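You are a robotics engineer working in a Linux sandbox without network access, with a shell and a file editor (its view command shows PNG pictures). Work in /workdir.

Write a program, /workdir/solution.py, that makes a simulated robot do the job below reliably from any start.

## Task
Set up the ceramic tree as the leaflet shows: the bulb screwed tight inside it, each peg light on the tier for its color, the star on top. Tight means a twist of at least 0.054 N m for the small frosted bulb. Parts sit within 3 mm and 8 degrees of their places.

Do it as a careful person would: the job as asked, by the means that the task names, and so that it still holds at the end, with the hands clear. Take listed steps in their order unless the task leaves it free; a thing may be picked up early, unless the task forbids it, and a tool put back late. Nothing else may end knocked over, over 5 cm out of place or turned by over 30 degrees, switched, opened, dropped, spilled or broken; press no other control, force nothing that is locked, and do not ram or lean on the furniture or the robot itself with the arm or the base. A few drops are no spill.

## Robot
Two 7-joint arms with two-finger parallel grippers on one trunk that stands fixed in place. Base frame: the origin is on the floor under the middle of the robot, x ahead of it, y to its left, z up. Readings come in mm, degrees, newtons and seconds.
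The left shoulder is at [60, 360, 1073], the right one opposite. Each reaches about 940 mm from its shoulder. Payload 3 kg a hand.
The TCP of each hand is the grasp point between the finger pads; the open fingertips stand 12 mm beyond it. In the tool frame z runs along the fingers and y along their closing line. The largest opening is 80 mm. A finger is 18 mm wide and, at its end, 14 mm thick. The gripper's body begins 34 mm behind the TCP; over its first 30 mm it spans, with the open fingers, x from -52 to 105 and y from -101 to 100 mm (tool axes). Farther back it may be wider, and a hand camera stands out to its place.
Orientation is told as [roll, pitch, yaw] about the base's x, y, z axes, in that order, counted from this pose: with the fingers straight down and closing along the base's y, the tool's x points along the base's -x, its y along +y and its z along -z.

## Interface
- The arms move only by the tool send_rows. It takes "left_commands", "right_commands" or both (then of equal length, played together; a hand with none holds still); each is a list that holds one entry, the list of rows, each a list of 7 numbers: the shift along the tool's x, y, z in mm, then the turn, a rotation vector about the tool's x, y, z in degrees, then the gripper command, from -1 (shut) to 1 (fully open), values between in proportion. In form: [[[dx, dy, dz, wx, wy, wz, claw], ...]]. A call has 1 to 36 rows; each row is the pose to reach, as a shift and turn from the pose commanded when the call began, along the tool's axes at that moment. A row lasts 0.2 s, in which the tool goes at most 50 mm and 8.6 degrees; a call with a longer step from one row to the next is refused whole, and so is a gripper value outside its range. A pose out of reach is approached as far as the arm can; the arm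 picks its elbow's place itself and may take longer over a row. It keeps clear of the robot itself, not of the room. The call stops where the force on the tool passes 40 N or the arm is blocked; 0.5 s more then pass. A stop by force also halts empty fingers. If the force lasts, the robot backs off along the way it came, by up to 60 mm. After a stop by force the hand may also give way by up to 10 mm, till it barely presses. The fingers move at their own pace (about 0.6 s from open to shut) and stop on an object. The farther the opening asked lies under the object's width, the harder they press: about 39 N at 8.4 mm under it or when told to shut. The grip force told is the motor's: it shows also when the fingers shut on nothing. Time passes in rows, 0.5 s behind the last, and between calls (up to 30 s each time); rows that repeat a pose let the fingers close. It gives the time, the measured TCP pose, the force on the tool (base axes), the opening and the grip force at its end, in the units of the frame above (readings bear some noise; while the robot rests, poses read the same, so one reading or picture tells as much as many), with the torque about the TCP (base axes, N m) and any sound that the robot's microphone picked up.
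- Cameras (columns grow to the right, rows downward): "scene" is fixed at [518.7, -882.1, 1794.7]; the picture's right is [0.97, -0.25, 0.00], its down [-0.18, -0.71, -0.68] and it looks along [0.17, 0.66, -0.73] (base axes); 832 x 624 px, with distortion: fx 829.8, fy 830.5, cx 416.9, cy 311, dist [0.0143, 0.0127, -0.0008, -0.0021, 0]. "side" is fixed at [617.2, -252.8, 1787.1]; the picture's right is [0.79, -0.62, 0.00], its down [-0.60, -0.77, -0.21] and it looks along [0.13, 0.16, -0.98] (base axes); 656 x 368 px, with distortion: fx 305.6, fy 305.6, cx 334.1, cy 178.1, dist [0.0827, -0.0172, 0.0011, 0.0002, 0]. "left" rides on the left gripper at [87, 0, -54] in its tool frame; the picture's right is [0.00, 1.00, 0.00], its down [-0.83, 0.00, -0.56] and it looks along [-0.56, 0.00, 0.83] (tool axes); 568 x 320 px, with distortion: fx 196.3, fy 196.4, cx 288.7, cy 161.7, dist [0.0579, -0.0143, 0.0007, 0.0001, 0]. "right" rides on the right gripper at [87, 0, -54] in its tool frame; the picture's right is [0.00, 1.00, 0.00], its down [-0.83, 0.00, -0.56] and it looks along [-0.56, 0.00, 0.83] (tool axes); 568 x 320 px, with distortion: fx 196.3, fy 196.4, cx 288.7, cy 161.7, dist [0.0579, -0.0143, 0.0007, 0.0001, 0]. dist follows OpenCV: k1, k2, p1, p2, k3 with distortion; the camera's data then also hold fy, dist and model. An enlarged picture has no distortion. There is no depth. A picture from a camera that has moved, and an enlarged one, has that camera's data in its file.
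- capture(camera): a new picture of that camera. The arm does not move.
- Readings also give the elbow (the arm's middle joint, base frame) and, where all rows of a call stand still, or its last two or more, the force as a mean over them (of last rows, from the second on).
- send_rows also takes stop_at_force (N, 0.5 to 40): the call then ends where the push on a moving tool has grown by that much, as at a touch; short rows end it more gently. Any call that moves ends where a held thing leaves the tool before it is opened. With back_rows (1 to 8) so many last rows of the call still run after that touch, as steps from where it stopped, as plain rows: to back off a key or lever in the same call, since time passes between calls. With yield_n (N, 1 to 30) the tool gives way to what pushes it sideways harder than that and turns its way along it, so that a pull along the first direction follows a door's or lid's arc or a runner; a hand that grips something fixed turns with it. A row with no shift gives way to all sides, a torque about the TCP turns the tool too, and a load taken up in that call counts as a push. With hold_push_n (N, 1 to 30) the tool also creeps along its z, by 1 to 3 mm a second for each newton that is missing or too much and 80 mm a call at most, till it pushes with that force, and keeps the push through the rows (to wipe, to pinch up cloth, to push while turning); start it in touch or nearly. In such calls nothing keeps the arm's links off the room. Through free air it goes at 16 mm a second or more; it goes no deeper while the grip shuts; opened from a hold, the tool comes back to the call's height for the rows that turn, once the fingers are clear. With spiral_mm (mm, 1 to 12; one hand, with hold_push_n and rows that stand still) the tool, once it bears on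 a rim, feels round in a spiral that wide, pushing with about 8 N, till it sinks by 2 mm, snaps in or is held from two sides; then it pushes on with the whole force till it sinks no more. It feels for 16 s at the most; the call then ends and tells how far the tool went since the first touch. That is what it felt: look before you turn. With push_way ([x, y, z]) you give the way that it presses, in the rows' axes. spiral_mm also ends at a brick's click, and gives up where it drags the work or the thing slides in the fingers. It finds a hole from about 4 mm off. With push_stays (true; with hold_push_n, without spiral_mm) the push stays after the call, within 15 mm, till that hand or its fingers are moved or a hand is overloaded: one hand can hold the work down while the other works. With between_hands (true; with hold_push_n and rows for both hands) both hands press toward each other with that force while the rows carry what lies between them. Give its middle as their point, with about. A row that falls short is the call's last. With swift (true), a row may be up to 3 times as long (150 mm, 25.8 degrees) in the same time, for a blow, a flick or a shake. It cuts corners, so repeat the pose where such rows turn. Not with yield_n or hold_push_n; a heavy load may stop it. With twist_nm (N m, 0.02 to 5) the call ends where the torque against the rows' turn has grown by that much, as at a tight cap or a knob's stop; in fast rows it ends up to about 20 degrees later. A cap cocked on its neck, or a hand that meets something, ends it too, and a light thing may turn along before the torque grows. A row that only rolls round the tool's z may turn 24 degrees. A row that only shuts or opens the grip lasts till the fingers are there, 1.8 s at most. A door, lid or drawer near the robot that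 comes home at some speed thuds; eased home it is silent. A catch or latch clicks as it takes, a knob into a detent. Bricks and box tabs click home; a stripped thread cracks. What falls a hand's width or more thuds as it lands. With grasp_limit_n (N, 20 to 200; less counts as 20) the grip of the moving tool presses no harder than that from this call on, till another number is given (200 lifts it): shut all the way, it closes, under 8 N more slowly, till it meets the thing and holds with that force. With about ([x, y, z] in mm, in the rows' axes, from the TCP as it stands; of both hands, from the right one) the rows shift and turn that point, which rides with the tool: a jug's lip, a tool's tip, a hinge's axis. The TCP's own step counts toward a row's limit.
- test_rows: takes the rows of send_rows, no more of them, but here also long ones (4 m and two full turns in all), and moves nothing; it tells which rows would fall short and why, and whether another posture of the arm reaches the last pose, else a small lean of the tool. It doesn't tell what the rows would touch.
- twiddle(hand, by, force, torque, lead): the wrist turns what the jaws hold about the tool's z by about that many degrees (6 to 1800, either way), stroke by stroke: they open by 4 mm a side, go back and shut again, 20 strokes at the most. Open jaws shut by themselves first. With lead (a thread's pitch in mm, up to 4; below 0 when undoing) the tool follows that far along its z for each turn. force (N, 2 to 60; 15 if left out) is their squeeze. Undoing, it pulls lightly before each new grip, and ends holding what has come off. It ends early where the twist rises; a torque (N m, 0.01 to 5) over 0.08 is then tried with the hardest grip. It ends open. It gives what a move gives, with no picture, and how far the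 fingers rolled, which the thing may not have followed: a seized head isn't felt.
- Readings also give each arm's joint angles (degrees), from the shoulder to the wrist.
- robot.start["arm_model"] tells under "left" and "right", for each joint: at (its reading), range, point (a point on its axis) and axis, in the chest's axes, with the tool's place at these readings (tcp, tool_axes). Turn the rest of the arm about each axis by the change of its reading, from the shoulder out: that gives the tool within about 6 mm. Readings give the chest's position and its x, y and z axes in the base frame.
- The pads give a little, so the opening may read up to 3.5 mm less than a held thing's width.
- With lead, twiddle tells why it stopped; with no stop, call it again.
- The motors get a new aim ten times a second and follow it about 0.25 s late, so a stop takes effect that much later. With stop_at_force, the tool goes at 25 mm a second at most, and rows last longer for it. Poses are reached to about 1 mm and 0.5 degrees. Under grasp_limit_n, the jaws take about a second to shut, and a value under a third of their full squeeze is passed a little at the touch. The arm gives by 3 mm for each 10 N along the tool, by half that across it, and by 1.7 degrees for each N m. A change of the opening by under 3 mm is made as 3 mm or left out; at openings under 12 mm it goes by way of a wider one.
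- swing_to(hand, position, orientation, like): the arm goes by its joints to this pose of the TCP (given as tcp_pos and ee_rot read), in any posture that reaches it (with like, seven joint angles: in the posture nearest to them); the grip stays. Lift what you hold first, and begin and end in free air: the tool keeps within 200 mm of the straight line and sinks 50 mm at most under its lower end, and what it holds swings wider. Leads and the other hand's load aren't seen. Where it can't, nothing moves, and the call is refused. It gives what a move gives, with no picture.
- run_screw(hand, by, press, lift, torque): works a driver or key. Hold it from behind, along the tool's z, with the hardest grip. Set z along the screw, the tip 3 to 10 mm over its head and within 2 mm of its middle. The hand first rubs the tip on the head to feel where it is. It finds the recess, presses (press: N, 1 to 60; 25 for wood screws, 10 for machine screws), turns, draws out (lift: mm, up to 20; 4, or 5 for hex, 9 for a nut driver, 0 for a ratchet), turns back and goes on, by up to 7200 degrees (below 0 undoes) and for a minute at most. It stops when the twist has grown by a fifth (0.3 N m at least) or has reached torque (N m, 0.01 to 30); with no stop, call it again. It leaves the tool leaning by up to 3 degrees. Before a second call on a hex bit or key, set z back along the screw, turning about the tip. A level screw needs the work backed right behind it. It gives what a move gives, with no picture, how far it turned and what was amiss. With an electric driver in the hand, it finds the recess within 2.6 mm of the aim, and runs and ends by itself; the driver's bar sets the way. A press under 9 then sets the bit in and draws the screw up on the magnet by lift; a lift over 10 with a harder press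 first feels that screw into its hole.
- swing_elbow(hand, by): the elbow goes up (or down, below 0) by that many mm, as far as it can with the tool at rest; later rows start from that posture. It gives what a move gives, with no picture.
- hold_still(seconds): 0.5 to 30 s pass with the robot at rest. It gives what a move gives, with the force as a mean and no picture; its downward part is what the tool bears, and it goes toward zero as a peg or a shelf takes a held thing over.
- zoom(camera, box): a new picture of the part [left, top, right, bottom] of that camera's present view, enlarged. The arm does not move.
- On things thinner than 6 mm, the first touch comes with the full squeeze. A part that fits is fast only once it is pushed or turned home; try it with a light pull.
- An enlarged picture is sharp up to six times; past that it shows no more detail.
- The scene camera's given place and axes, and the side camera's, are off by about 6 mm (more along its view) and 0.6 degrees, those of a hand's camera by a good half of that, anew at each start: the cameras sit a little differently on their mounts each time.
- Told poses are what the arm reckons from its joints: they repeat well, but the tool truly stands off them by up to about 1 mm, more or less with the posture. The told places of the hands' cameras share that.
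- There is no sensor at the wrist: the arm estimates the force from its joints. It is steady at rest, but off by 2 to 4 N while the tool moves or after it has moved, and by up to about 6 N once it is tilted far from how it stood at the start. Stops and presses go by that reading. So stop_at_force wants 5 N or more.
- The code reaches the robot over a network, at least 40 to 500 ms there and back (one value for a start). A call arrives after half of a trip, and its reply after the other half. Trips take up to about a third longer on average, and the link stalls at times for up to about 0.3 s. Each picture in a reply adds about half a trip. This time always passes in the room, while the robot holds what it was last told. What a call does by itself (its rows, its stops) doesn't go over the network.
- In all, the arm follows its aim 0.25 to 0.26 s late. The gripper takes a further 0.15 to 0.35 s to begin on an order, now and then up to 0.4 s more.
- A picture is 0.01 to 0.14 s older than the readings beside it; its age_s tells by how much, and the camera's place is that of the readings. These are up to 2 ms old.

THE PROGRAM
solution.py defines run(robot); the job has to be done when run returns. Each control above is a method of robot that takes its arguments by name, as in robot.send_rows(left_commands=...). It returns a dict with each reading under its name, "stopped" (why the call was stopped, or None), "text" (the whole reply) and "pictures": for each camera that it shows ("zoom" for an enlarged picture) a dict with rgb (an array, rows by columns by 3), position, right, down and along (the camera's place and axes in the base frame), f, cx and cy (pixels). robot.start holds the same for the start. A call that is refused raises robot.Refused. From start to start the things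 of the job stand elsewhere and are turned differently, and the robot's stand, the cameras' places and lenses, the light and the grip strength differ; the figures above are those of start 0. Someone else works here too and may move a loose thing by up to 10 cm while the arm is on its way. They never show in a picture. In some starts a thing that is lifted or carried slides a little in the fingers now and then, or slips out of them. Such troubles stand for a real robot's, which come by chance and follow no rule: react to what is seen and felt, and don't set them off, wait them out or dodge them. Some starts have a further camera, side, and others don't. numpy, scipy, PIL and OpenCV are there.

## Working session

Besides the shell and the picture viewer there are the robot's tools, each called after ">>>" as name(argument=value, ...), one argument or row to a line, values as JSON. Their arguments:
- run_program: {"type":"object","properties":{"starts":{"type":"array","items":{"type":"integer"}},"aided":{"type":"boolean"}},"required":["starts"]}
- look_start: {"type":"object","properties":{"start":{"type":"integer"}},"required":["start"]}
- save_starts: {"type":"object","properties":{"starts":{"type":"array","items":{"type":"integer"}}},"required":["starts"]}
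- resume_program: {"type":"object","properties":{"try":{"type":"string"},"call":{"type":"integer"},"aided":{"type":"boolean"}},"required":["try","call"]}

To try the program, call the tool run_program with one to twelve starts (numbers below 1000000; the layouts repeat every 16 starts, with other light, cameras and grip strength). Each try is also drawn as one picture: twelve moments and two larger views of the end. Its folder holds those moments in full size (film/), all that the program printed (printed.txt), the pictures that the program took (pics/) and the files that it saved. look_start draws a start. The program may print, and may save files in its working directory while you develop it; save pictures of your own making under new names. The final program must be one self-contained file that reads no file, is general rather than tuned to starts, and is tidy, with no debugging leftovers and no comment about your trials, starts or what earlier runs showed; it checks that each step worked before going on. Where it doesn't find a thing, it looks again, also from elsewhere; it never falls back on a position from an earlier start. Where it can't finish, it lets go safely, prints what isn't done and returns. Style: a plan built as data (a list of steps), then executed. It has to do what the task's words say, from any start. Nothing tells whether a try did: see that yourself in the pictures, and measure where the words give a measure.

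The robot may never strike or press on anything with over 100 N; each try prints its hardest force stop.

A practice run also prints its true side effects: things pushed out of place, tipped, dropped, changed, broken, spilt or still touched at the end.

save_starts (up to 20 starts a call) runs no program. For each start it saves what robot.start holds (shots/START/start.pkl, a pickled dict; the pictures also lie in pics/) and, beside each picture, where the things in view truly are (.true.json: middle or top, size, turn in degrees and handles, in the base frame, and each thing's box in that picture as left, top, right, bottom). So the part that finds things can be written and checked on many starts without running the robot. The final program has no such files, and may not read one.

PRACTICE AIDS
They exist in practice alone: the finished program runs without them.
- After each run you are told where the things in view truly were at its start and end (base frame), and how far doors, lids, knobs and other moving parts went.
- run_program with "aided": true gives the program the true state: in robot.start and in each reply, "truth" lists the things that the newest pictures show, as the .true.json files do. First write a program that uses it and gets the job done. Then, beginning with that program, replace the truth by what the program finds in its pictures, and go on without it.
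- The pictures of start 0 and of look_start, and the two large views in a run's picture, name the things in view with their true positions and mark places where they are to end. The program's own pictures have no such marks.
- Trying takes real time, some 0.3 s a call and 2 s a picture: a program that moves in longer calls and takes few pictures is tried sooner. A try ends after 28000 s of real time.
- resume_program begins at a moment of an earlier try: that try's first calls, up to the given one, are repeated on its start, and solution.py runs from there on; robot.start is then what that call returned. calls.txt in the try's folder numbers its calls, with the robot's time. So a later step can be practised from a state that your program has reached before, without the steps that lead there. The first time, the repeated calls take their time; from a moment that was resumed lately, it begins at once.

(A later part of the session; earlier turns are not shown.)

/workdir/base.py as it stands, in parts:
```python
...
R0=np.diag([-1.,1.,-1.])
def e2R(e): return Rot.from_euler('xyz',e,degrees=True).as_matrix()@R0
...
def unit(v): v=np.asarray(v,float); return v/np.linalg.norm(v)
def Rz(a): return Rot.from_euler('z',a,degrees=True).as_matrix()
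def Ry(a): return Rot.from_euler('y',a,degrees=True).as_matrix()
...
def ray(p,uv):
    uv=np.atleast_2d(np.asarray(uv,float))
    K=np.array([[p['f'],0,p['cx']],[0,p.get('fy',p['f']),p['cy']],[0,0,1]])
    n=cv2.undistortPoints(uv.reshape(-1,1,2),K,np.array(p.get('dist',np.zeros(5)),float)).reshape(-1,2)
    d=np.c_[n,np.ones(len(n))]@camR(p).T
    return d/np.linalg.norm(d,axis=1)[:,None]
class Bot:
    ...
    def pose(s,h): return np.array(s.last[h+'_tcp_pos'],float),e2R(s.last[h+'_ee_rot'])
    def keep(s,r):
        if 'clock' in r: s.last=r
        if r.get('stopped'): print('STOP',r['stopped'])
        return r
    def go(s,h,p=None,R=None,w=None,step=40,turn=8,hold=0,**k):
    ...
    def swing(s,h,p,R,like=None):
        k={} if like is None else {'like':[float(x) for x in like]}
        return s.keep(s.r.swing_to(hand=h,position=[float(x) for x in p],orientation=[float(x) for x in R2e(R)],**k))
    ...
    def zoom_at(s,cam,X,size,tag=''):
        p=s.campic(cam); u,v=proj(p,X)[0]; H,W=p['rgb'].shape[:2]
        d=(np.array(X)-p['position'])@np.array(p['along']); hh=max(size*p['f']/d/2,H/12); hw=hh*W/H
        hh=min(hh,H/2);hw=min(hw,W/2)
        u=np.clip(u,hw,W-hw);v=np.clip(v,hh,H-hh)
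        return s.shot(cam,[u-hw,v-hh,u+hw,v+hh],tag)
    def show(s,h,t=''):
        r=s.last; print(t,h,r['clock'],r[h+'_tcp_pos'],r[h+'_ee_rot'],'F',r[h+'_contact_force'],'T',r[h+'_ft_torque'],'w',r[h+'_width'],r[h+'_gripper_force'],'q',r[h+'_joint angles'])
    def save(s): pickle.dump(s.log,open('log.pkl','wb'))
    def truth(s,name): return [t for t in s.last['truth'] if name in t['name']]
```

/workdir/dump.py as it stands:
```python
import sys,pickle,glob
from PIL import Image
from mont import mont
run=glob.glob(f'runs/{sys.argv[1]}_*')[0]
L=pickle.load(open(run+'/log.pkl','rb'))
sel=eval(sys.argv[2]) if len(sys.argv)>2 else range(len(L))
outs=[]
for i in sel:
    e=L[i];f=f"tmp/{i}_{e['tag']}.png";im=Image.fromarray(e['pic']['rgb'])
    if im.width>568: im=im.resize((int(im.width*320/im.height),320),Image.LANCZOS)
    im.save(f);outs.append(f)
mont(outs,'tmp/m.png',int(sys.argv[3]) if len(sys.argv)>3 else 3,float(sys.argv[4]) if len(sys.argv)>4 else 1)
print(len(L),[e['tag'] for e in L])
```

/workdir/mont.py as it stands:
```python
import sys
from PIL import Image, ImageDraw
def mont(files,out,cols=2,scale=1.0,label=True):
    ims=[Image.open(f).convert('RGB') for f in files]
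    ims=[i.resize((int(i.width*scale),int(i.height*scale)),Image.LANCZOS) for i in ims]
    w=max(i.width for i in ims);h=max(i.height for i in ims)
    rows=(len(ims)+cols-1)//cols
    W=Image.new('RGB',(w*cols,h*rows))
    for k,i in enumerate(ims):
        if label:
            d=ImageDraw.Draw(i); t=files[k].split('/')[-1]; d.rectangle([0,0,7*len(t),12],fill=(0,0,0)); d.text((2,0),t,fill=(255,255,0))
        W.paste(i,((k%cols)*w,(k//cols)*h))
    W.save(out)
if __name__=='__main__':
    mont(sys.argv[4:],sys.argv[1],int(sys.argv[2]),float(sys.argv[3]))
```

View /workdir/tmp/m.png

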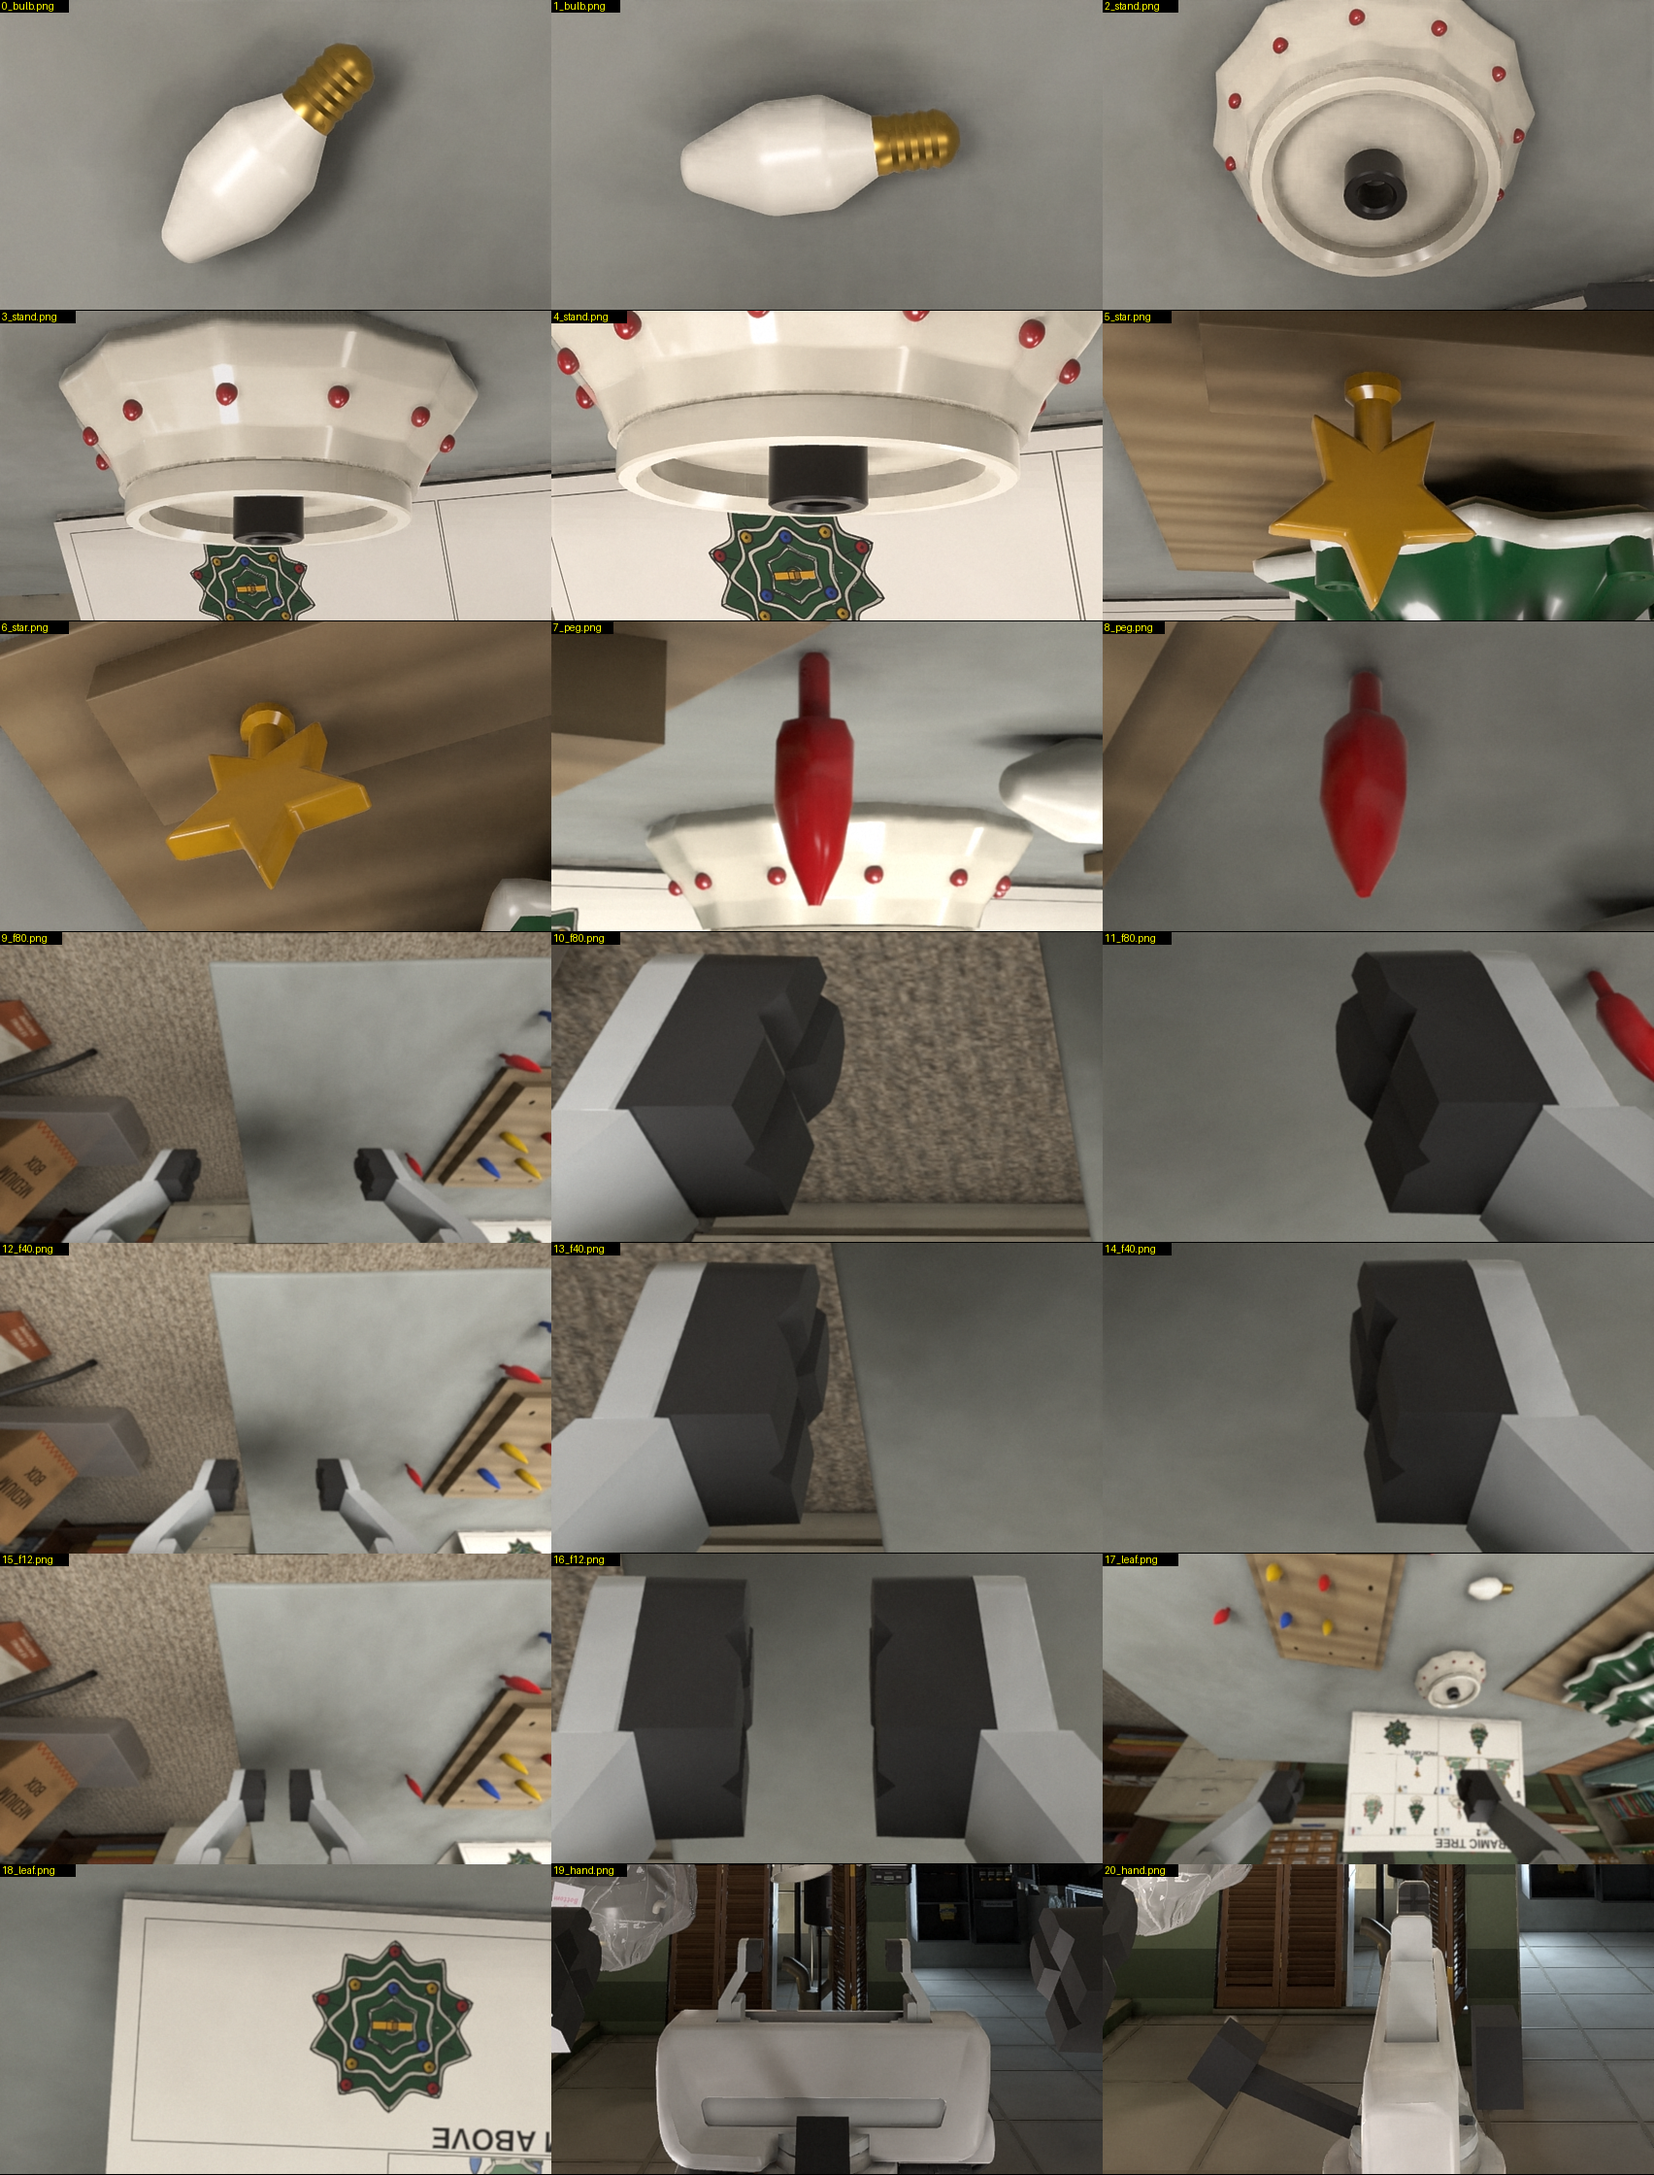

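```bash
cd /workdir; cat > g6.py <<'EOF'
from base import *
np.set_printoptions(precision=1,suppress=True,linewidth=200)
L=pickle.load(open('runs/006_start7/log.pkl','rb'))
S=1704/1680
def T(u,v): return np.array([(u*S)%568,(v*S)%320])
def plane(i,pts,O,a,b):
    p=L[i]['pic'];n=np.cross(a,b);out=[]
    for q in pts:
        d=ray(p,T(*q))[0];X=p['position']+d*((O-p['position'])@n)/(d@n);out.append([(X-O)@a,(X-O)@b])
    return np.array(out)
Z=np.array([0,0,1.])
def mer(i,O): 
    v=unit(np.r_[(O-L[i]['pic']['position'])[:2],0]);return np.cross(Z,v)
O=np.array([679,-16,750.]);print('peg',plane(7,[(817,663),(838,663),(811,670),(843,670),(811,729),(844,729),(795,731),(860,731),(789,752),(866,752),(787,803),(867,803),(798,862),(856,862),(821,919),(833,919)],O,mer(7,O),Z).tolist())
O=np.array([707,73,761.]);a=Rz(98)@[1,0,0];b=np.cross(a,unit(O-L[1]['pic']['position']));b=unit(b)
print('bulb',plane(1,[(692,168),(698,147),(703,195),(772,104),(787,219),(835,96),(848,213),(886,118),(892,179),(950,110),(957,167),(974,140)],O,a,b))
O=np.array([862,97,750.]);print('stand',plane(3,[(61,390),(486,402),(121,497),(422,490),(127,525),(417,527),(237,545),(308,546)],O,mer(3,O),Z))
print(plane(4,[(626,448),(1035,450),(629,486),(1036,487),(781,511),(881,511),(798,512),(864,512),(645,487),(1020,487),(660,478),(1003,478)],O,mer(4,O),Z))
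O=np.array([627,320,762.]);a=Rz(-99)@[1,0,0];print('star',plane(5,[(1365,392),(1423,392),(1366,400),(1422,400),(1375,425),(1414,425),(1335,423),(1456,430),(1289,540),(1499,545),(1395,619),(1396,458),(1353,490),(1440,493)],O,a,Z))
st=L[20]['state'];t=np.array(st['right_tcp_pos']);R=e2R(st['right_ee_rot'])
print('hand',plane(20,[(1422,1915),(1450,1915),(1404,1983),(1463,1983),(1250,2047),(1287,2074),(1245,2142),(1206,2112),(1274,2096),(1262,2120),(1380,2142),(1372,2166),(1495,2055),(1543,2055),(1499,2143),(1547,2143)],t,R[:,0],R[:,2]))
# red dots and socket of the stand by triangulation
def tri(obs):
    A=np.zeros((3,3));b=np.zeros(3)
    for i,q in obs:
        p=L[i]['pic'];d=ray(p,T(*q))[0];M=np.eye(3)-np.outer(d,d);A+=M;b+=M@p['position']
    return np.linalg.solve(A,b)
O=np.array([862,97,750.])
for o in [[(2,(1378,17)),(3,(230,399))],[(2,(1461,29)),(3,(343,402))],[(2,(1300,46)),(3,(134,416))],[(2,(1522,74)),(3,(427,423))],[(2,(1397,195)),(3,(273,546))]]:
    X=tri(o)-O;print(X,np.hypot(*X[:2]),np.degrees(np.arctan2(X[1],X[0])))
print(plane(2,[(1365,196),(1430,196),(1375,196),(1419,196),(1380,196),(1413,196)],O+[0,0,48],mer(2,O),np.cross(Z,mer(2,O))))
print(plane(2,[(1269,185),(1525,190),(1279,185),(1515,190)],O+[0,0,43],mer(2,O),np.cross(Z,mer(2,O))))
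EOF
python3 g6.py | python3 -c "
import sys,re
print(re.sub(r'(\d+\.\d)\d+',r'\1',sys.stdin.read()).replace('\n [',' ['))"
```

```text
peg [[-3.4, -0.0], [-0.1, -0.0], [-4.3, 1.1], [0.6, 1.1], [-4.3, 10.6], [0.7, 10.6], [-6.8, 10.9], [3.2, 10.9], [-7.7, 14.2], [4.1, 14.2], [-8.0, 22.2], [4.3, 22.2], [-6.2, 31.3], [2.5, 31.3], [-2.7, 40.0], [-0.9, 40.0]]
bulb [[-28.1  -0.3] [-26.4   3.5] [-26.7  -5.7] [-11.2   9.9] [-11.2 -12.3] [  1.    9.8] [  0.6 -12.6] [ 10.    4.4] [  9.7  -7.2] [ 22.2   4.3] [ 22.1  -6.5] [ 25.9  -1.9]]
stand [[-69.3  -2.8] [ 67.3   1.3] [-48.3  32.5] [ 45.4  30.4] [-46.   41.4] [ 43.3  42.1] [-12.   47.6] [  9.7  48. ]]
[[-46.4  33.9] [ 43.9  34.4] [-45.3  42.4] [ 43.7  42.7] [-12.   47.9] [  9.7  48. ] [ -8.3  48.2] [  6.   48.2] [-41.8  42.6] [ 40.2  42.7] [-38.6  40.6] [ 36.6  40.7]]
star [[  6.7  12.6] [ -5.6  11.7] [  6.5  14.4] [ -5.4  13.6] [  4.5  19.9] [ -3.6  19.4] [ 12.8  20. ] [-12.5  20. ] [ 21.   45. ] [-20.6  44.5] [  0.4  59.6] [  0.2  27. ] [  8.8  34.3] [ -8.8  34.1]]
hand [[   8.1   15.5] [  -6.4   15.4] [  17.3  -17.5] [ -12.8  -17.6] [  94.5  -47.5] [  75.5  -60. ] [  95.1  -90.7] [ 115.   -77.3] [  81.6  -70.1] [  87.1  -80.9] [  28.7  -90.8] [  32.5 -101.3] [ -28.4  -51.5] [ -52.3  -51.5] [ -29.5  -91.2] [ -53.   -91.3]]
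[-54.7   8.   20. ] 55.2 171.6
[-42.5  34.   19.9] 54.4 141.3
[-52.  -21.   20.2] 56.0 -158.0
[-19.7  51.2  20.5] 54.8 111.0
[-1.2 -0.7 48.1] 1.4 -152.3
[[-11.9   1.3] [ 10.3  -0.3] [ -8.5   1.1] [  6.6   0. ] [ -6.8   1. ] [  4.5   0.2]]
[[-45.3   4.6] [ 44.   -4.1] [-41.9   4.3] [ 40.5  -3.8]]
```

```bash
cd /workdir; cat >> base.py <<'EOF'
def TR(az,th): return Rz(az)@Ry(-th)@R0
Z=np.array([0,0,1.])
def tell(b,*names):
    print('   truth',[(t['name'].split()[-1],t['centre'],t['yaw'],t['tilt'],t['foot_top_z']) for n in names for t in b.truth(n)])
def weigh(b,h,t=''):
    b.keep(b.r.hold_still(seconds=1)); b.show(h,t)
def txt(r): print('   |',' ; '.join(l for l in r['text'].split('\n') if not l.startswith(('left_','right_','chest','clock'))))
EOF
cat > p3.py <<'EOF'
def run(robot):
    b=Bot(robot)
    try:
        C=lambda n:np.array(b.truth(n)[0]['centre'])
        bulb,stand=C('bulb'),C('stand')
        h='left';R=TR(-18,20)
        g=np.r_[stand[:2],750+36+15]
        b.go(h,[650,150,1050],R,w=36); b.go(h,g+[0,0,40],R); b.go(h,g+[0,0,10],R); b.go(h,g,R,step=5); weigh(b,h,'open')
        b.go(h,w=0,hold=5); b.show(h,'shut'); tell(b,'stand')
        b.go(h,g+[0,0,15],R,step=5); weigh(b,h,'lifted'); tell(b,'stand'); b.zoom_at(h,g,120,'held')
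        W=np.array([790,125,g[2]])
        b.go(h,W+[0,0,15],R,step=20); weigh(b,h,'there');b.go(h,W-[0,0,3],R,step=3,stop_at_force=6); weigh(b,h,'down'); b.go(h,w=36,hold=4); weigh(b,h,'released')
        b.go(h,W+[0,0,60],R);tell(b,'stand'); b.go(h,[600,330,1050],TR(0,0))
        h='right';d=Rz(98)@[1,0,0];R=TR(-82,-45)
        pt=bulb-4.5*d; g=np.r_[pt[:2],766.5]
        b.go(h,[600,-150,1000],TR(0,0),w=40); 
        b.swing(h,g+[0,-40,150],R); b.show(h,'over')
        b.go(h,g+[0,0,40],R); b.zoom_at(h,bulb,80,'pre');b.go(h,g+[0,0,10],R);b.go(h,g,R,step=4,stop_at_force=8); weigh(b,h,'at bulb')
        b.go(h,w=0,hold=6,grasp_limit_n=20); b.show(h,'shut'); tell(b,'bulb')
        t,Rm=b.pose(h); cb=Rm.T@(C('bulb')-t); ab=Rm.T@d
        b.go(h,g+[0,0,150],R); weigh(b,h,'up'); tell(b,'bulb'); b.zoom_at(h,b.pose(h)[0],70,'inhand')
        S=np.r_[C('stand')[:2],798]; R=TR(33,45); print(R@ab)
        p=S+[0,0,26.5]-R@cb
        b.swing(h,p+[-30,-20,100],R); b.show(h,'swung'); tell(b,'bulb')
        b.go(h,p+[0,0,15],R); b.go(h,p+[0,0,8],R); tell(b,'bulb','stand'); b.zoom_at(h,S+[0,0,20],80,'hover'); weigh(b,h,'hover')
        r=b.go(h,p-[0,0,14],R,step=2,stop_at_force=5); txt(r); weigh(b,h,'in'); tell(b,'bulb','stand'); b.zoom_at(h,S+[0,0,20],80,'in')
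        b.go(h,w=40,hold=5); tell(b,'bulb'); t,R=b.pose(h); b.go(h,t-R[:,2]*60); tell(b,'bulb'); b.zoom_at(h,S+[0,0,20],80,'free')
        b.go(h,[600,-200,1000],TR(0,0))
        h='left';R=TR(-18,0);g=C('bulb')+[0,0,4.5+3]
        b.go(h,[700,200,1050],R,w=40);b.go(h,g+[0,0,50],R);b.go(h,g+[0,0,10],R);b.go(h,g,R,step=5);b.show(h,'ready')
        for k in range(4):
            r=b.keep(robot.twiddle(hand=h,by=400,force=12,lead=2.5)); txt(r); b.show(h,'tw'); tell(b,'bulb','stand'); b.zoom_at(h,S+[0,0,10],80,'tw')
    finally: b.save()
EOF
cat base.py p3.py > solution.py
```

```text
(no output)
```

>>> run_program(
  starts=[7],
  aided=true,
)

```text
start 7: the program ran to its end; ended at 192 s after 52 calls; force stops 0; side effects: none; picture: runs/007_start7/film.png
truly, at the start (base frame, mm): white tree stand middle [862.0, 97.0, 774.0], turned -39.0 degrees; green ceramic tree middle [782.0, 361.0, 857.0], turned -46.0 degrees; red peg light middle [590.0, 137.0, 769.0], turned -94.0 degrees; red peg light middle [627.0, -213.0, 769.0], turned -98.0 degrees; red peg light middle [679.0, -16.0, 769.0], turned 18.0 degrees; red peg light middle [725.0, -120.0, 780.0], turned 180.0 degrees; red peg light middle [793.0, -253.0, 769.0], turned -158.0 degrees; yellow peg light middle [618.0, -159.0, 769.0], turned 0.0 degrees; yellow peg light middle [775.0, -120.0, 780.0], turned 180.0 degrees; yellow peg light middle [632.0, 145.0, 769.0], turned 14.0 degrees; yellow peg light middle [725.0, -170.0, 780.0], turned -180.0 degrees; blue peg light middle [584.0, -203.0, 769.0], turned 71.0 degrees; blue peg light middle [562.0, 107.0, 769.0], turned 24.0 degrees; blue peg light middle [775.0, -170.0, 780.0], turned -180.0 degrees; gold tree star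 middle [627.0, 320.0, 791.0], turned -99.0 degrees; small frosted bulb middle [707.0, 73.0, 761.0], turned 98.0 degrees
truly, at the end (base frame, mm): white tree stand middle [792.0, 126.0, 774.0], turned -157.0 degrees; green ceramic tree middle [782.0, 361.0, 857.0], turned -46.0 degrees; red peg light middle [590.0, 137.0, 769.0], turned -94.0 degrees; red peg light middle [627.0, -213.0, 769.0], turned -98.0 degrees; red peg light middle [679.0, -16.0, 769.0], turned 18.0 degrees; red peg light middle [725.0, -120.0, 780.0], turned 180.0 degrees; red peg light middle [793.0, -253.0, 769.0], turned -158.0 degrees; yellow peg light middle [618.0, -159.0, 769.0], turned 0.0 degrees; yellow peg light middle [775.0, -120.0, 780.0], turned 180.0 degrees; yellow peg light middle [632.0, 145.0, 769.0], turned 14.0 degrees; yellow peg light middle [725.0, -170.0, 780.0], turned -180.0 degrees; blue peg light middle [584.0, -203.0, 769.0], turned 71.0 degrees; blue peg light middle [562.0, 107.0, 769.0], turned 24.0 degrees; blue peg light middle [775.0, -170.0, 780.0], turned -180.0 degrees; gold tree star middle [627.0, 320.0, 791.0], turned -99.0 degrees; small frosted bulb middle [792.0, 126.0, 811.0], turned 103.0 degrees
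 ('stand', [791.0, 124.0, 774.0], -40.0, 0, [750.0, 798.0])]
hover right 49.8 [786.4, 120.9, 836.6] [-0.5, -45.0, 33.3] F [1.1, 2.7, -0.8] T [-0.07, -0.08, -0.03] w 21.1 19.8 q [30.8, 67.4, 2.2, 64.7, -14.8, 3.0, 12.2]
STOP stopped in row 10 (right hand): the force on the tool changed by as much as was asked; the commanded pose now lies on the row's line, as far along as the tool got
   | right joints allow a turn about the tool's z of: [150.0, -250.0] ; stopped in row 10 (right hand): the force on the tool changed by as much as was asked; the commanded pose now lies on the row's line, as far along as the tool got
in right 54.0 [786.3, 121.2, 822.7] [0.1, -45.3, 32.9] F [-0.3, 1.9, -1.0] T [-0.13, -0.32, 0.02] w 21.1 20.1 q [30.7, 69.6, 2.5, 63.0, -14.6, 2.2, 12.0]
   truth [('bulb', [791.0, 124.0, 819.0], -139.0, 0, [792.0, 845.0]), ('stand', [791.0, 124.0, 774.0], -41.0, 0, [750.0, 798.0])]
   truth [('bulb', [791.0, 124.0, 819.0], -138.0, 0, [792.0, 845.0])]
   truth [('bulb', [791.0, 124.0, 819.0], -138.0, 0, [792.0, 845.0])]
ready left 67.1 [792.0, 122.8, 825.7] [0.0, 0.2, -17.8] F [-0.2, -2.2, 0.0] T [0.39, -0.06, 0.06] w 40.3 0.1 q [13.9, 58.9, 6.5, 63.3, -6.5, 58.3, 2.9]
   | fingers rolled: 400.0 ; strokes: 4
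tw left 96.2 [791.1, 123.4, 824.3] [-0.2, 0.4, -58.3] F [0.7, -1.2, -0.6] T [0.22, -0.14, 0.08] w 33.0 0.1 q [12.1, 59.1, 9.3, 63.4, -9.4, 58.6, -36.3]
   truth [('bulb', [791.0, 124.0, 816.0], -179.0, 0, [789.0, 842.0]), ('stand', [791.0, 124.0, 774.0], -41.0, 0, [750.0, 798.0])]
   | fingers rolled: 400.0 ; strokes: 4
tw left 125.8 [790.9, 124.3, 821.1] [-0.5, 0.3, -98.6] F [1.9, -0.7, -0.2] T [0.31, 0.09, -0.03] w 34.1 0.1 q [9.0, 60.1, 14.4, 63.0, -14.8, 59.2, -74.4]
   truth [('bulb', [791.0, 125.0, 813.0], 139.0, 0, [786.0, 839.0]), ('stand', [791.0, 125.0, 774.0], -42.0, 0, [750.0, 798.0])]
   | fingers rolled: 400.0 ; strokes: 4
tw left 154.6 [790.8, 123.9, 819.1] [-0.7, -0.2, -138.9] F [-0.1, -2.1, -0.4] T [0.29, -0.08, 0.03] w 34.1 0.1 q [5.7, 61.4, 20.1, 62.5, -20.6, 60.0, -112.5]
   truth [('bulb', [791.0, 124.0, 811.0], 104.0, 0, [784.0, 837.0]), ('stand', [791.0, 124.0, 774.0], -156.0, 0, [750.0, 798.0])]
   | fingers rolled: 400.0 ; strokes: 5
tw left 191.9 [790.6, 125.7, 818.0] [-0.4, -0.5, -179.3] F [-0.1, -1.7, -0.2] T [0.28, -0.15, -0.03] w 33.0 0.1 q [2.0, 62.7, 26.2, 62.6, -26.9, 60.9, -150.5]
   truth [('bulb', [792.0, 126.0, 811.0], 103.0, 0, [784.0, 837.0]), ('stand', [792.0, 126.0, 774.0], -157.0, 0, [750.0, 798.0])]
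```

```bash
cd /workdir; head -22 runs/007_start7/printed.txt | cut -c1-220; tail -22 runs/007_start7/calls.txt | cut -c1-100; python3 dump.py 007 "range(7)" 4 0.75
```

```text
open left 7.7 [862.0, 97.2, 801.8] [0.0, -20.1, -17.8] F [1.3, -2.2, -0.9] T [0.34, -0.04, 0.15] w 36.3 0.0 q [15.1, 69.1, 5.3, 54.6, -7.3, 36.5, 3.4]
shut left 9.9 [861.9, 97.0, 801.8] [-0.1, -20.1, -18.1] F [0.1, -3.4, -0.8] T [0.18, 0.02, 0.24] w 20.2 33.9 q [15.0, 69.1, 5.5, 54.6, -7.3, 36.5, 3.0]
   truth [('stand', [862.0, 97.0, 774.0], -40.0, 0, [750.0, 798.0])]
lifted left 12.7 [862.3, 97.2, 815.4] [-0.1, -19.9, -18.2] F [0.6, -1.5, -4.9] T [0.3, -0.07, -0.06] w 20.2 33.8 q [14.9, 67.4, 5.6, 55.5, -7.3, 37.4, 2.9]
   truth [('stand', [862.0, 97.0, 788.0], -40.0, 0, [764.0, 812.0])]
there left 16.0 [789.7, 124.9, 816.2] [-0.1, -19.9, -17.7] F [-0.6, -0.2, -5.3] T [0.16, -0.28, 0.05] w 20.2 34.2 q [13.4, 50.4, 4.9, 87.8, -8.1, 22.2, 5.2]
STOP stopped in row 7 (left hand): the force on the tool changed by as much as was asked; the commanded pose now lies on the row's line, as far along as the tool got
down left 19.6 [790.3, 124.3, 804.7] [0.0, -20.0, -17.7] F [-1.1, -0.8, -3.5] T [0.12, -0.26, 0.01] w 20.2 33.4 q [13.6, 51.9, 4.7, 87.0, -8.2, 21.4, 5.3]
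released left 23.3 [790.3, 124.2, 804.7] [0.5, -20.0, -17.9] F [-0.6, -1.9, -1.1] T [0.22, -0.33, 0.1] w 36.3 0.1 q [14.1, 51.9, 4.1, 87.0, -8.5, 21.3, 5.7]
   truth [('stand', [791.0, 124.0, 774.0], -40.0, 0, [750.0, 798.0])]
over right 30.1 [707.5, 29.4, 916.8] [-0.5, 44.9, -82.2] F [-1.9, 1.3, -1.5] T [-0.01, -0.15, 0.18] w 40.0 0.1 q [16.8, 43.9, 9.0, 83.2, 49.4, 52.4, 73.6]
at bulb right 35.1 [707.6, 68.7, 766.5] [-0.1, 45.1, -82.2] F [-1.0, 1.8, -0.8] T [0.07, -0.1, 0.31] w 40.0 0.1 q [19.6, 63.9, 11.3, 70.5, 50.8, 44.6, 68.8]
shut right 38.1 [707.6, 68.7, 766.5] [0.4, 44.9, -81.5] F [-1.0, 1.0, -1.8] T [0.17, -0.08, 0.26] w 21.1 20.1 q [19.7, 63.9, 11.2, 70.5, 50.5, 44.6, 68.5]
   truth [('bulb', [707.0, 73.0, 761.0], -174.0, 90, [750.0, 773.0])]
up right 41.1 [707.5, 68.3, 916.2] [-0.3, 45.3, -82.3] F [-1.7, 0.9, -2.0] T [0.18, -0.15, 0.09] w 21.1 20.4 q [19.1, 47.0, 10.2, 78.7, 48.3, 50.8, 76.9]
   truth [('bulb', [707.0, 72.0, 910.0], -170.0, 90, [898.0, 923.0])]
[-0.00350666  0.00225211 -0.99999132]
swung right 46.0 [756.4, 101.0, 928.7] [0.0, -45.2, 32.9] F [2.0, 1.5, -1.8] T [0.15, -0.02, 0.0] w 21.1 20.2 q [29.9, 49.0, 2.6, 84.5, -15.8, 1.4, 13.5]
   truth [('bulb', [761.0, 104.0, 924.0], -140.0, 0, [898.0, 951.0])]
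   truth [('bulb', [791.0, 124.0, 833.0], -140.0, 0, [806.0, 859.0]), ('stand', [791.0, 124.0, 774.0], -40.0, 0, [750.0, 798.0])]
hover right 49.8 [786.4, 120.9, 836.6] [-0.5, -45.0, 33.3] F [1.1, 2.7, -0.8] T [-0.07, -0.08, -0.03] w 21.1 19.8 q [30.8, 67.4, 2.2, 64.7, -14.8, 3.0, 12.2]
STOP stopped in row 10 (right hand): the force on the tool changed by as much as was asked; the commanded pose now lies on the row's line, as far along as the tool got
31 48.1 s send_rows
32 48.2 s zoom
33 49.8 s hold_still
34 52.4 s send_rows
35 54.0 s hold_still
36 54.1 s zoom
37 56.3 s send_rows
38 57.3 s send_rows
39 57.4 s zoom
40 59.9 s send_rows
41 62.2 s send_rows
42 64.2 s send_rows
43 65.1 s send_rows
44 67.1 s send_rows
45 96.2 s twiddle
46 96.3 s zoom
47 125.8 s twiddle
48 125.9 s zoom
49 154.6 s twiddle
50 154.7 s zoom
51 191.9 s twiddle
52 192.0 s zoom
10 ['held', 'pre', 'inhand', 'hover', 'in', 'free', 'tw', 'tw', 'tw', 'tw']
```

View /workdir/tmp/m.png

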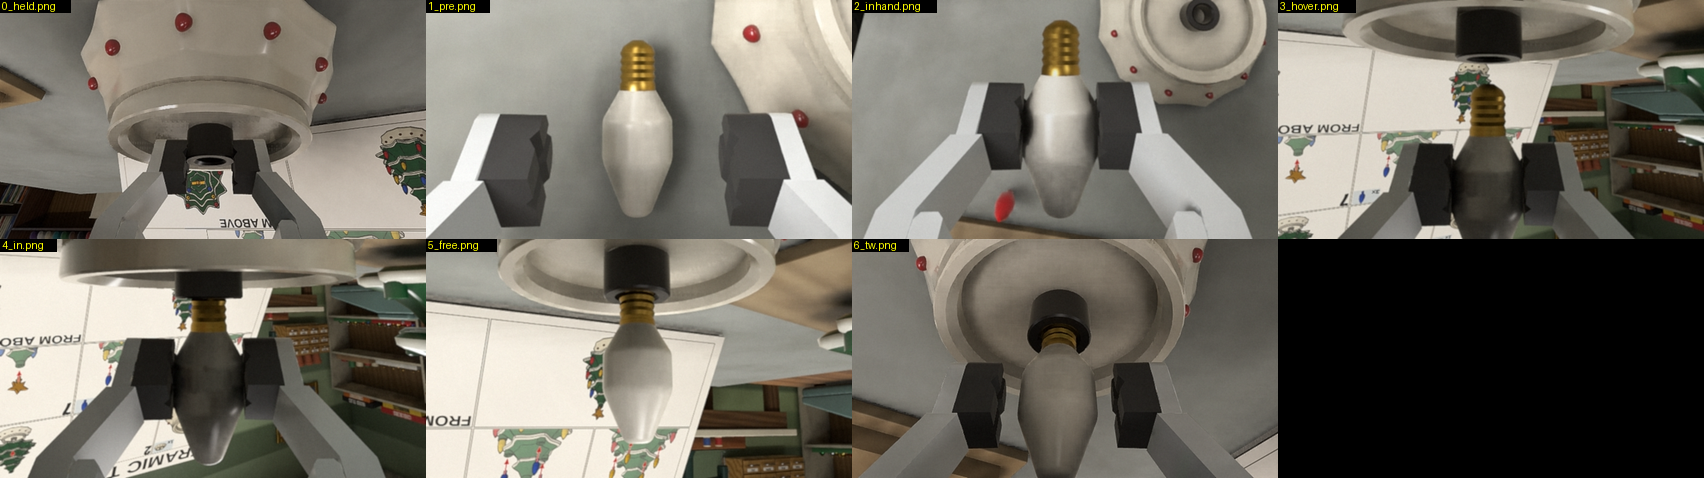

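```bash
cd /workdir; cat > p4.py <<'EOF'
def run(robot):
    b=Bot(robot); h='left'
    b.keep(robot.hold_still(seconds=.5))
    def yaws(): 
        return (b.truth('bulb')[0]['yaw'],b.truth('stand')[0]['yaw'],b.truth('bulb')[0]['centre'][2])
    def Tz():
        r=b.keep(robot.hold_still(seconds=2)); return r[h+'_ft_torque'][2],r[h+'_contact_force'][2],r[h+'_ee_rot'][2]
    def roll(by,step,**k):
        n=int(abs(by)/step); r=robot.send_rows(left_commands=[[[0,0,0,0,0,by*i/n,b.claw[h]] for i in range(1,n+1)]],**k); b.last=r
        print(by,k,'->',(r['stopped'] or '-')[:75],'| T,F,yaw',r[h+'_ft_torque'][2],Tz(),yaws())
    b.go(h,None,TR(-90,0),w=34);b.go(h,None,TR(0,0),w=34); b.go(h,None,TR(40,0)); c=np.array(b.truth('bulb')[0]['centre']); b.go(h,c+[0,0,7],TR(40,0))
    print('free rolls')
    for tw in (.02,.04): roll(10,1,twist_nm=tw)
    for tw in (.03,.05,.07,.09,.12,.15):
        b.go(h,w=34,hold=3); roll(4,1); b.go(h,w=0,hold=6,grasp_limit_n=20); print('gripped',Tz(),yaws())
        roll(12,.5,twist_nm=tw)
    for f in (5,10):
        b.go(h,w=34,hold=3); roll(4,1); b.go(h,w=0,hold=6,grasp_limit_n=20); print('gripped',Tz(),yaws())
        roll(12,.5,hold_push_n=f)
EOF
cat base.py p4.py > solution.py
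```

```text
(no output)
```

>>> resume_program(
  try="runs/007_start7",
  call=49,
  aided=true,
)

```text
start 7: the program ran to its end; ended at 300 s after 65 calls; force stops 0; side effects: ct bulb is still touched; picture: runs/008_start7/film.png
truly, at the start (base frame, mm): white tree stand middle [862.0, 97.0, 774.0], turned -39.0 degrees; green ceramic tree middle [782.0, 361.0, 857.0], turned -46.0 degrees; red peg light middle [590.0, 137.0, 769.0], turned -94.0 degrees; red peg light middle [627.0, -213.0, 769.0], turned -98.0 degrees; red peg light middle [679.0, -16.0, 769.0], turned 18.0 degrees; red peg light middle [725.0, -120.0, 780.0], turned 180.0 degrees; red peg light middle [793.0, -253.0, 769.0], turned -158.0 degrees; yellow peg light middle [618.0, -159.0, 769.0], turned 0.0 degrees; yellow peg light middle [775.0, -120.0, 780.0], turned 180.0 degrees; yellow peg light middle [632.0, 145.0, 769.0], turned 14.0 degrees; yellow peg light middle [725.0, -170.0, 780.0], turned -180.0 degrees; blue peg light middle [584.0, -203.0, 769.0], turned 71.0 degrees; blue peg light middle [562.0, 107.0, 769.0], turned 24.0 degrees; blue peg light middle [775.0, -170.0, 780.0], turned -180.0 degrees; gold tree star middle [627.0, 320.0, 791.0], turned -99.0 degrees; small frosted bulb middle [707.0, 73.0, 761.0], turned 98.0 degrees
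truly, at the end (base frame, mm): white tree stand middle [791.0, 124.0, 774.0], turned -158.0 degrees; green ceramic tree middle [782.0, 361.0, 857.0], turned -46.0 degrees; red peg light middle [590.0, 137.0, 769.0], turned -94.0 degrees; red peg light middle [627.0, -213.0, 769.0], turned -98.0 degrees; red peg light middle [679.0, -16.0, 769.0], turned 18.0 degrees; red peg light middle [725.0, -120.0, 780.0], turned 180.0 degrees; red peg light middle [793.0, -253.0, 769.0], turned -158.0 degrees; yellow peg light middle [618.0, -159.0, 769.0], turned 0.0 degrees; yellow peg light middle [775.0, -120.0, 780.0], turned 180.0 degrees; yellow peg light middle [632.0, 145.0, 769.0], turned 14.0 degrees; yellow peg light middle [725.0, -170.0, 780.0], turned -180.0 degrees; blue peg light middle [584.0, -203.0, 769.0], turned 71.0 degrees; blue peg light middle [562.0, 107.0, 769.0], turned 24.0 degrees; blue peg light middle [775.0, -170.0, 780.0], turned -180.0 degrees; gold tree star middle [627.0, 320.0, 791.0], turned -99.0 degrees; small frosted bulb middle [791.0, 124.0, 811.0], turned 102.0 degrees
free rolls
10 {'twist_nm': 0.02} -> stopped in row 3 (left hand): the torque grew by the amount asked; the comm | T,F,yaw 0.05 (0.04, 0.7, 39.1) (104.0, -156.0, 811.0)
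10 {'twist_nm': 0.04} -> - | T,F,yaw 0.05 (0.04, -0.1, 29.5) (104.0, -156.0, 811.0)
4 {} -> - | T,F,yaw 0.1 (0.08, -0.4, 25.5) (104.0, -156.0, 811.0)
gripped (-0.03, -0.2, 25.5) (104.0, -156.0, 811.0)
12 {'twist_nm': 0.03} -> stopped in row 2 (left hand): the torque grew by the amount asked; the comm | T,F,yaw -0.08 (-0.09, -0.1, 25.3) (104.0, -156.0, 811.0)
4 {} -> - | T,F,yaw -0.1 (-0.09, 0.4, 21.1) (104.0, -156.0, 811.0)
gripped (-0.08, 0.5, 21.1) (104.0, -156.0, 811.0)
12 {'twist_nm': 0.05} -> stopped in row 3 (left hand): the torque grew by the amount asked; the comm | T,F,yaw -0.06 (-0.07, 0.4, 21.0) (104.0, -157.0, 811.0)
4 {} -> - | T,F,yaw -0.13 (-0.13, 1.0, 16.9) (104.0, -157.0, 811.0)
gripped (-0.13, 1.1, 16.9) (104.0, -157.0, 811.0)
12 {'twist_nm': 0.07} -> stopped in row 3 (left hand): the torque grew by the amount asked; the comm | T,F,yaw -0.06 (-0.06, 0.9, 16.7) (103.0, -157.0, 811.0)
4 {} -> - | T,F,yaw 0.08 (0.08, -1.0, 12.6) (104.0, -157.0, 811.0)
gripped (0.08, -0.9, 12.6) (104.0, -157.0, 811.0)
12 {'twist_nm': 0.09} -> stopped in row 3 (left hand): the torque grew by the amount asked; the comm | T,F,yaw 0.04 (0.05, -0.9, 12.3) (103.0, -157.0, 811.0)
4 {} -> - | T,F,yaw 0.11 (0.11, -0.4, 8.2) (103.0, -157.0, 811.0)
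gripped (0.0, -0.3, 8.2) (103.0, -157.0, 811.0)
12 {'twist_nm': 0.12} -> stopped in row 4 (left hand): the torque grew by the amount asked; the comm | T,F,yaw 0.03 (0.02, -0.6, 7.0) (103.0, -157.0, 811.0)
4 {} -> - | T,F,yaw 0.09 (0.09, 0.7, 3.2) (103.0, -157.0, 811.0)
gripped (0.08, 0.7, 3.2) (103.0, -157.0, 811.0)
12 {'twist_nm': 0.15} -> stopped in row 5 (left hand): the torque grew by the amount asked; the comm | T,F,yaw 0.11 (0.1, 0.6, 1.4) (103.0, -157.0, 811.0)
4 {} -> - | T,F,yaw -0.05 (-0.05, 0.0, -2.7) (103.0, -157.0, 811.0)
gripped (-0.01, -0.2, -2.7) (103.0, -157.0, 811.0)
12 {'hold_push_n': 5} -> - | T,F,yaw 0.09 (0.05, 5.5, -14.4) (102.0, -158.0, 811.0)
4 {} -> - | T,F,yaw -0.02 (-0.03, -0.6, -18.4) (103.0, -158.0, 811.0)
gripped (-0.05, -0.6, -18.4) (103.0, -158.0, 811.0)
12 {'hold_push_n': 10} -> - | T,F,yaw 0.2 (0.06, 8.9, -30.6) (102.0, -158.0, 811.0)
```

```bash
cd /workdir; cat > p4.py <<'EOF'
def run(robot):
    b=Bot(robot); h='left'
    b.keep(robot.hold_still(seconds=.5))
    def yaws(): 
        return (b.truth('bulb')[0]['yaw'],b.truth('stand')[0]['yaw'],b.truth('bulb')[0]['centre'][2])
    def roll(by,step,**k):
        n=int(abs(by)/step); r=robot.send_rows(left_commands=[[[0,0,0,0,0,by*i/n,b.claw[h]] for i in range(1,n+1)]],**k); b.last=r
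        print(by,k,'->',(r['stopped'] or '-')[:17],'| T,F,yaw',r[h+'_ft_torque'][2],r[h+'_contact_force'][2],r[h+'_ee_rot'][2],r[h+'_gripper_force'],yaws(),[l for l in r['text'].split('\n') if 'sound' in l or 'hear' in l])
    r=b.keep(robot.twiddle(hand=h,by=720,force=12,lead=2.6,torque=.08)); txt(r); print(yaws())
    b.claw[h]=-.15
    b.go(h,None,TR(-90,0),w=34);b.go(h,None,TR(0,0),w=34); c=np.array(b.truth('bulb')[0]['centre']); b.go(h,c+[0,0,7],TR(0,0))
    print('undo test')
    for tw in (.05,.07,.09,.12,.15):
        b.go(h,w=34,hold=3); roll(-4,1); b.go(h,w=0,hold=6,grasp_limit_n=20)
        roll(-8,.5,twist_nm=tw)
    print('tighten again')
    b.go(h,w=34,hold=3); roll(4,1); b.go(h,w=0,hold=6,grasp_limit_n=20)
    roll(36,1,twist_nm=.12)
    roll(10,1);roll(10,1)
    print('undo test')
    for tw in (.05,.07,.09,.12,.15,.2):
        b.go(h,w=34,hold=3); roll(-4,1); b.go(h,w=0,hold=6,grasp_limit_n=20)
        roll(-8,.5,twist_nm=tw)
    print('strip test')
    b.go(h,w=34,hold=3); b.go(h,w=0,hold=6,grasp_limit_n=200); roll(36,1,twist_nm=.12)
    for f in (3,6,10,20): roll(15,1,hold_push_n=f)
EOF
cat base.py p4.py > solution.py
```

```text
(no output)
```

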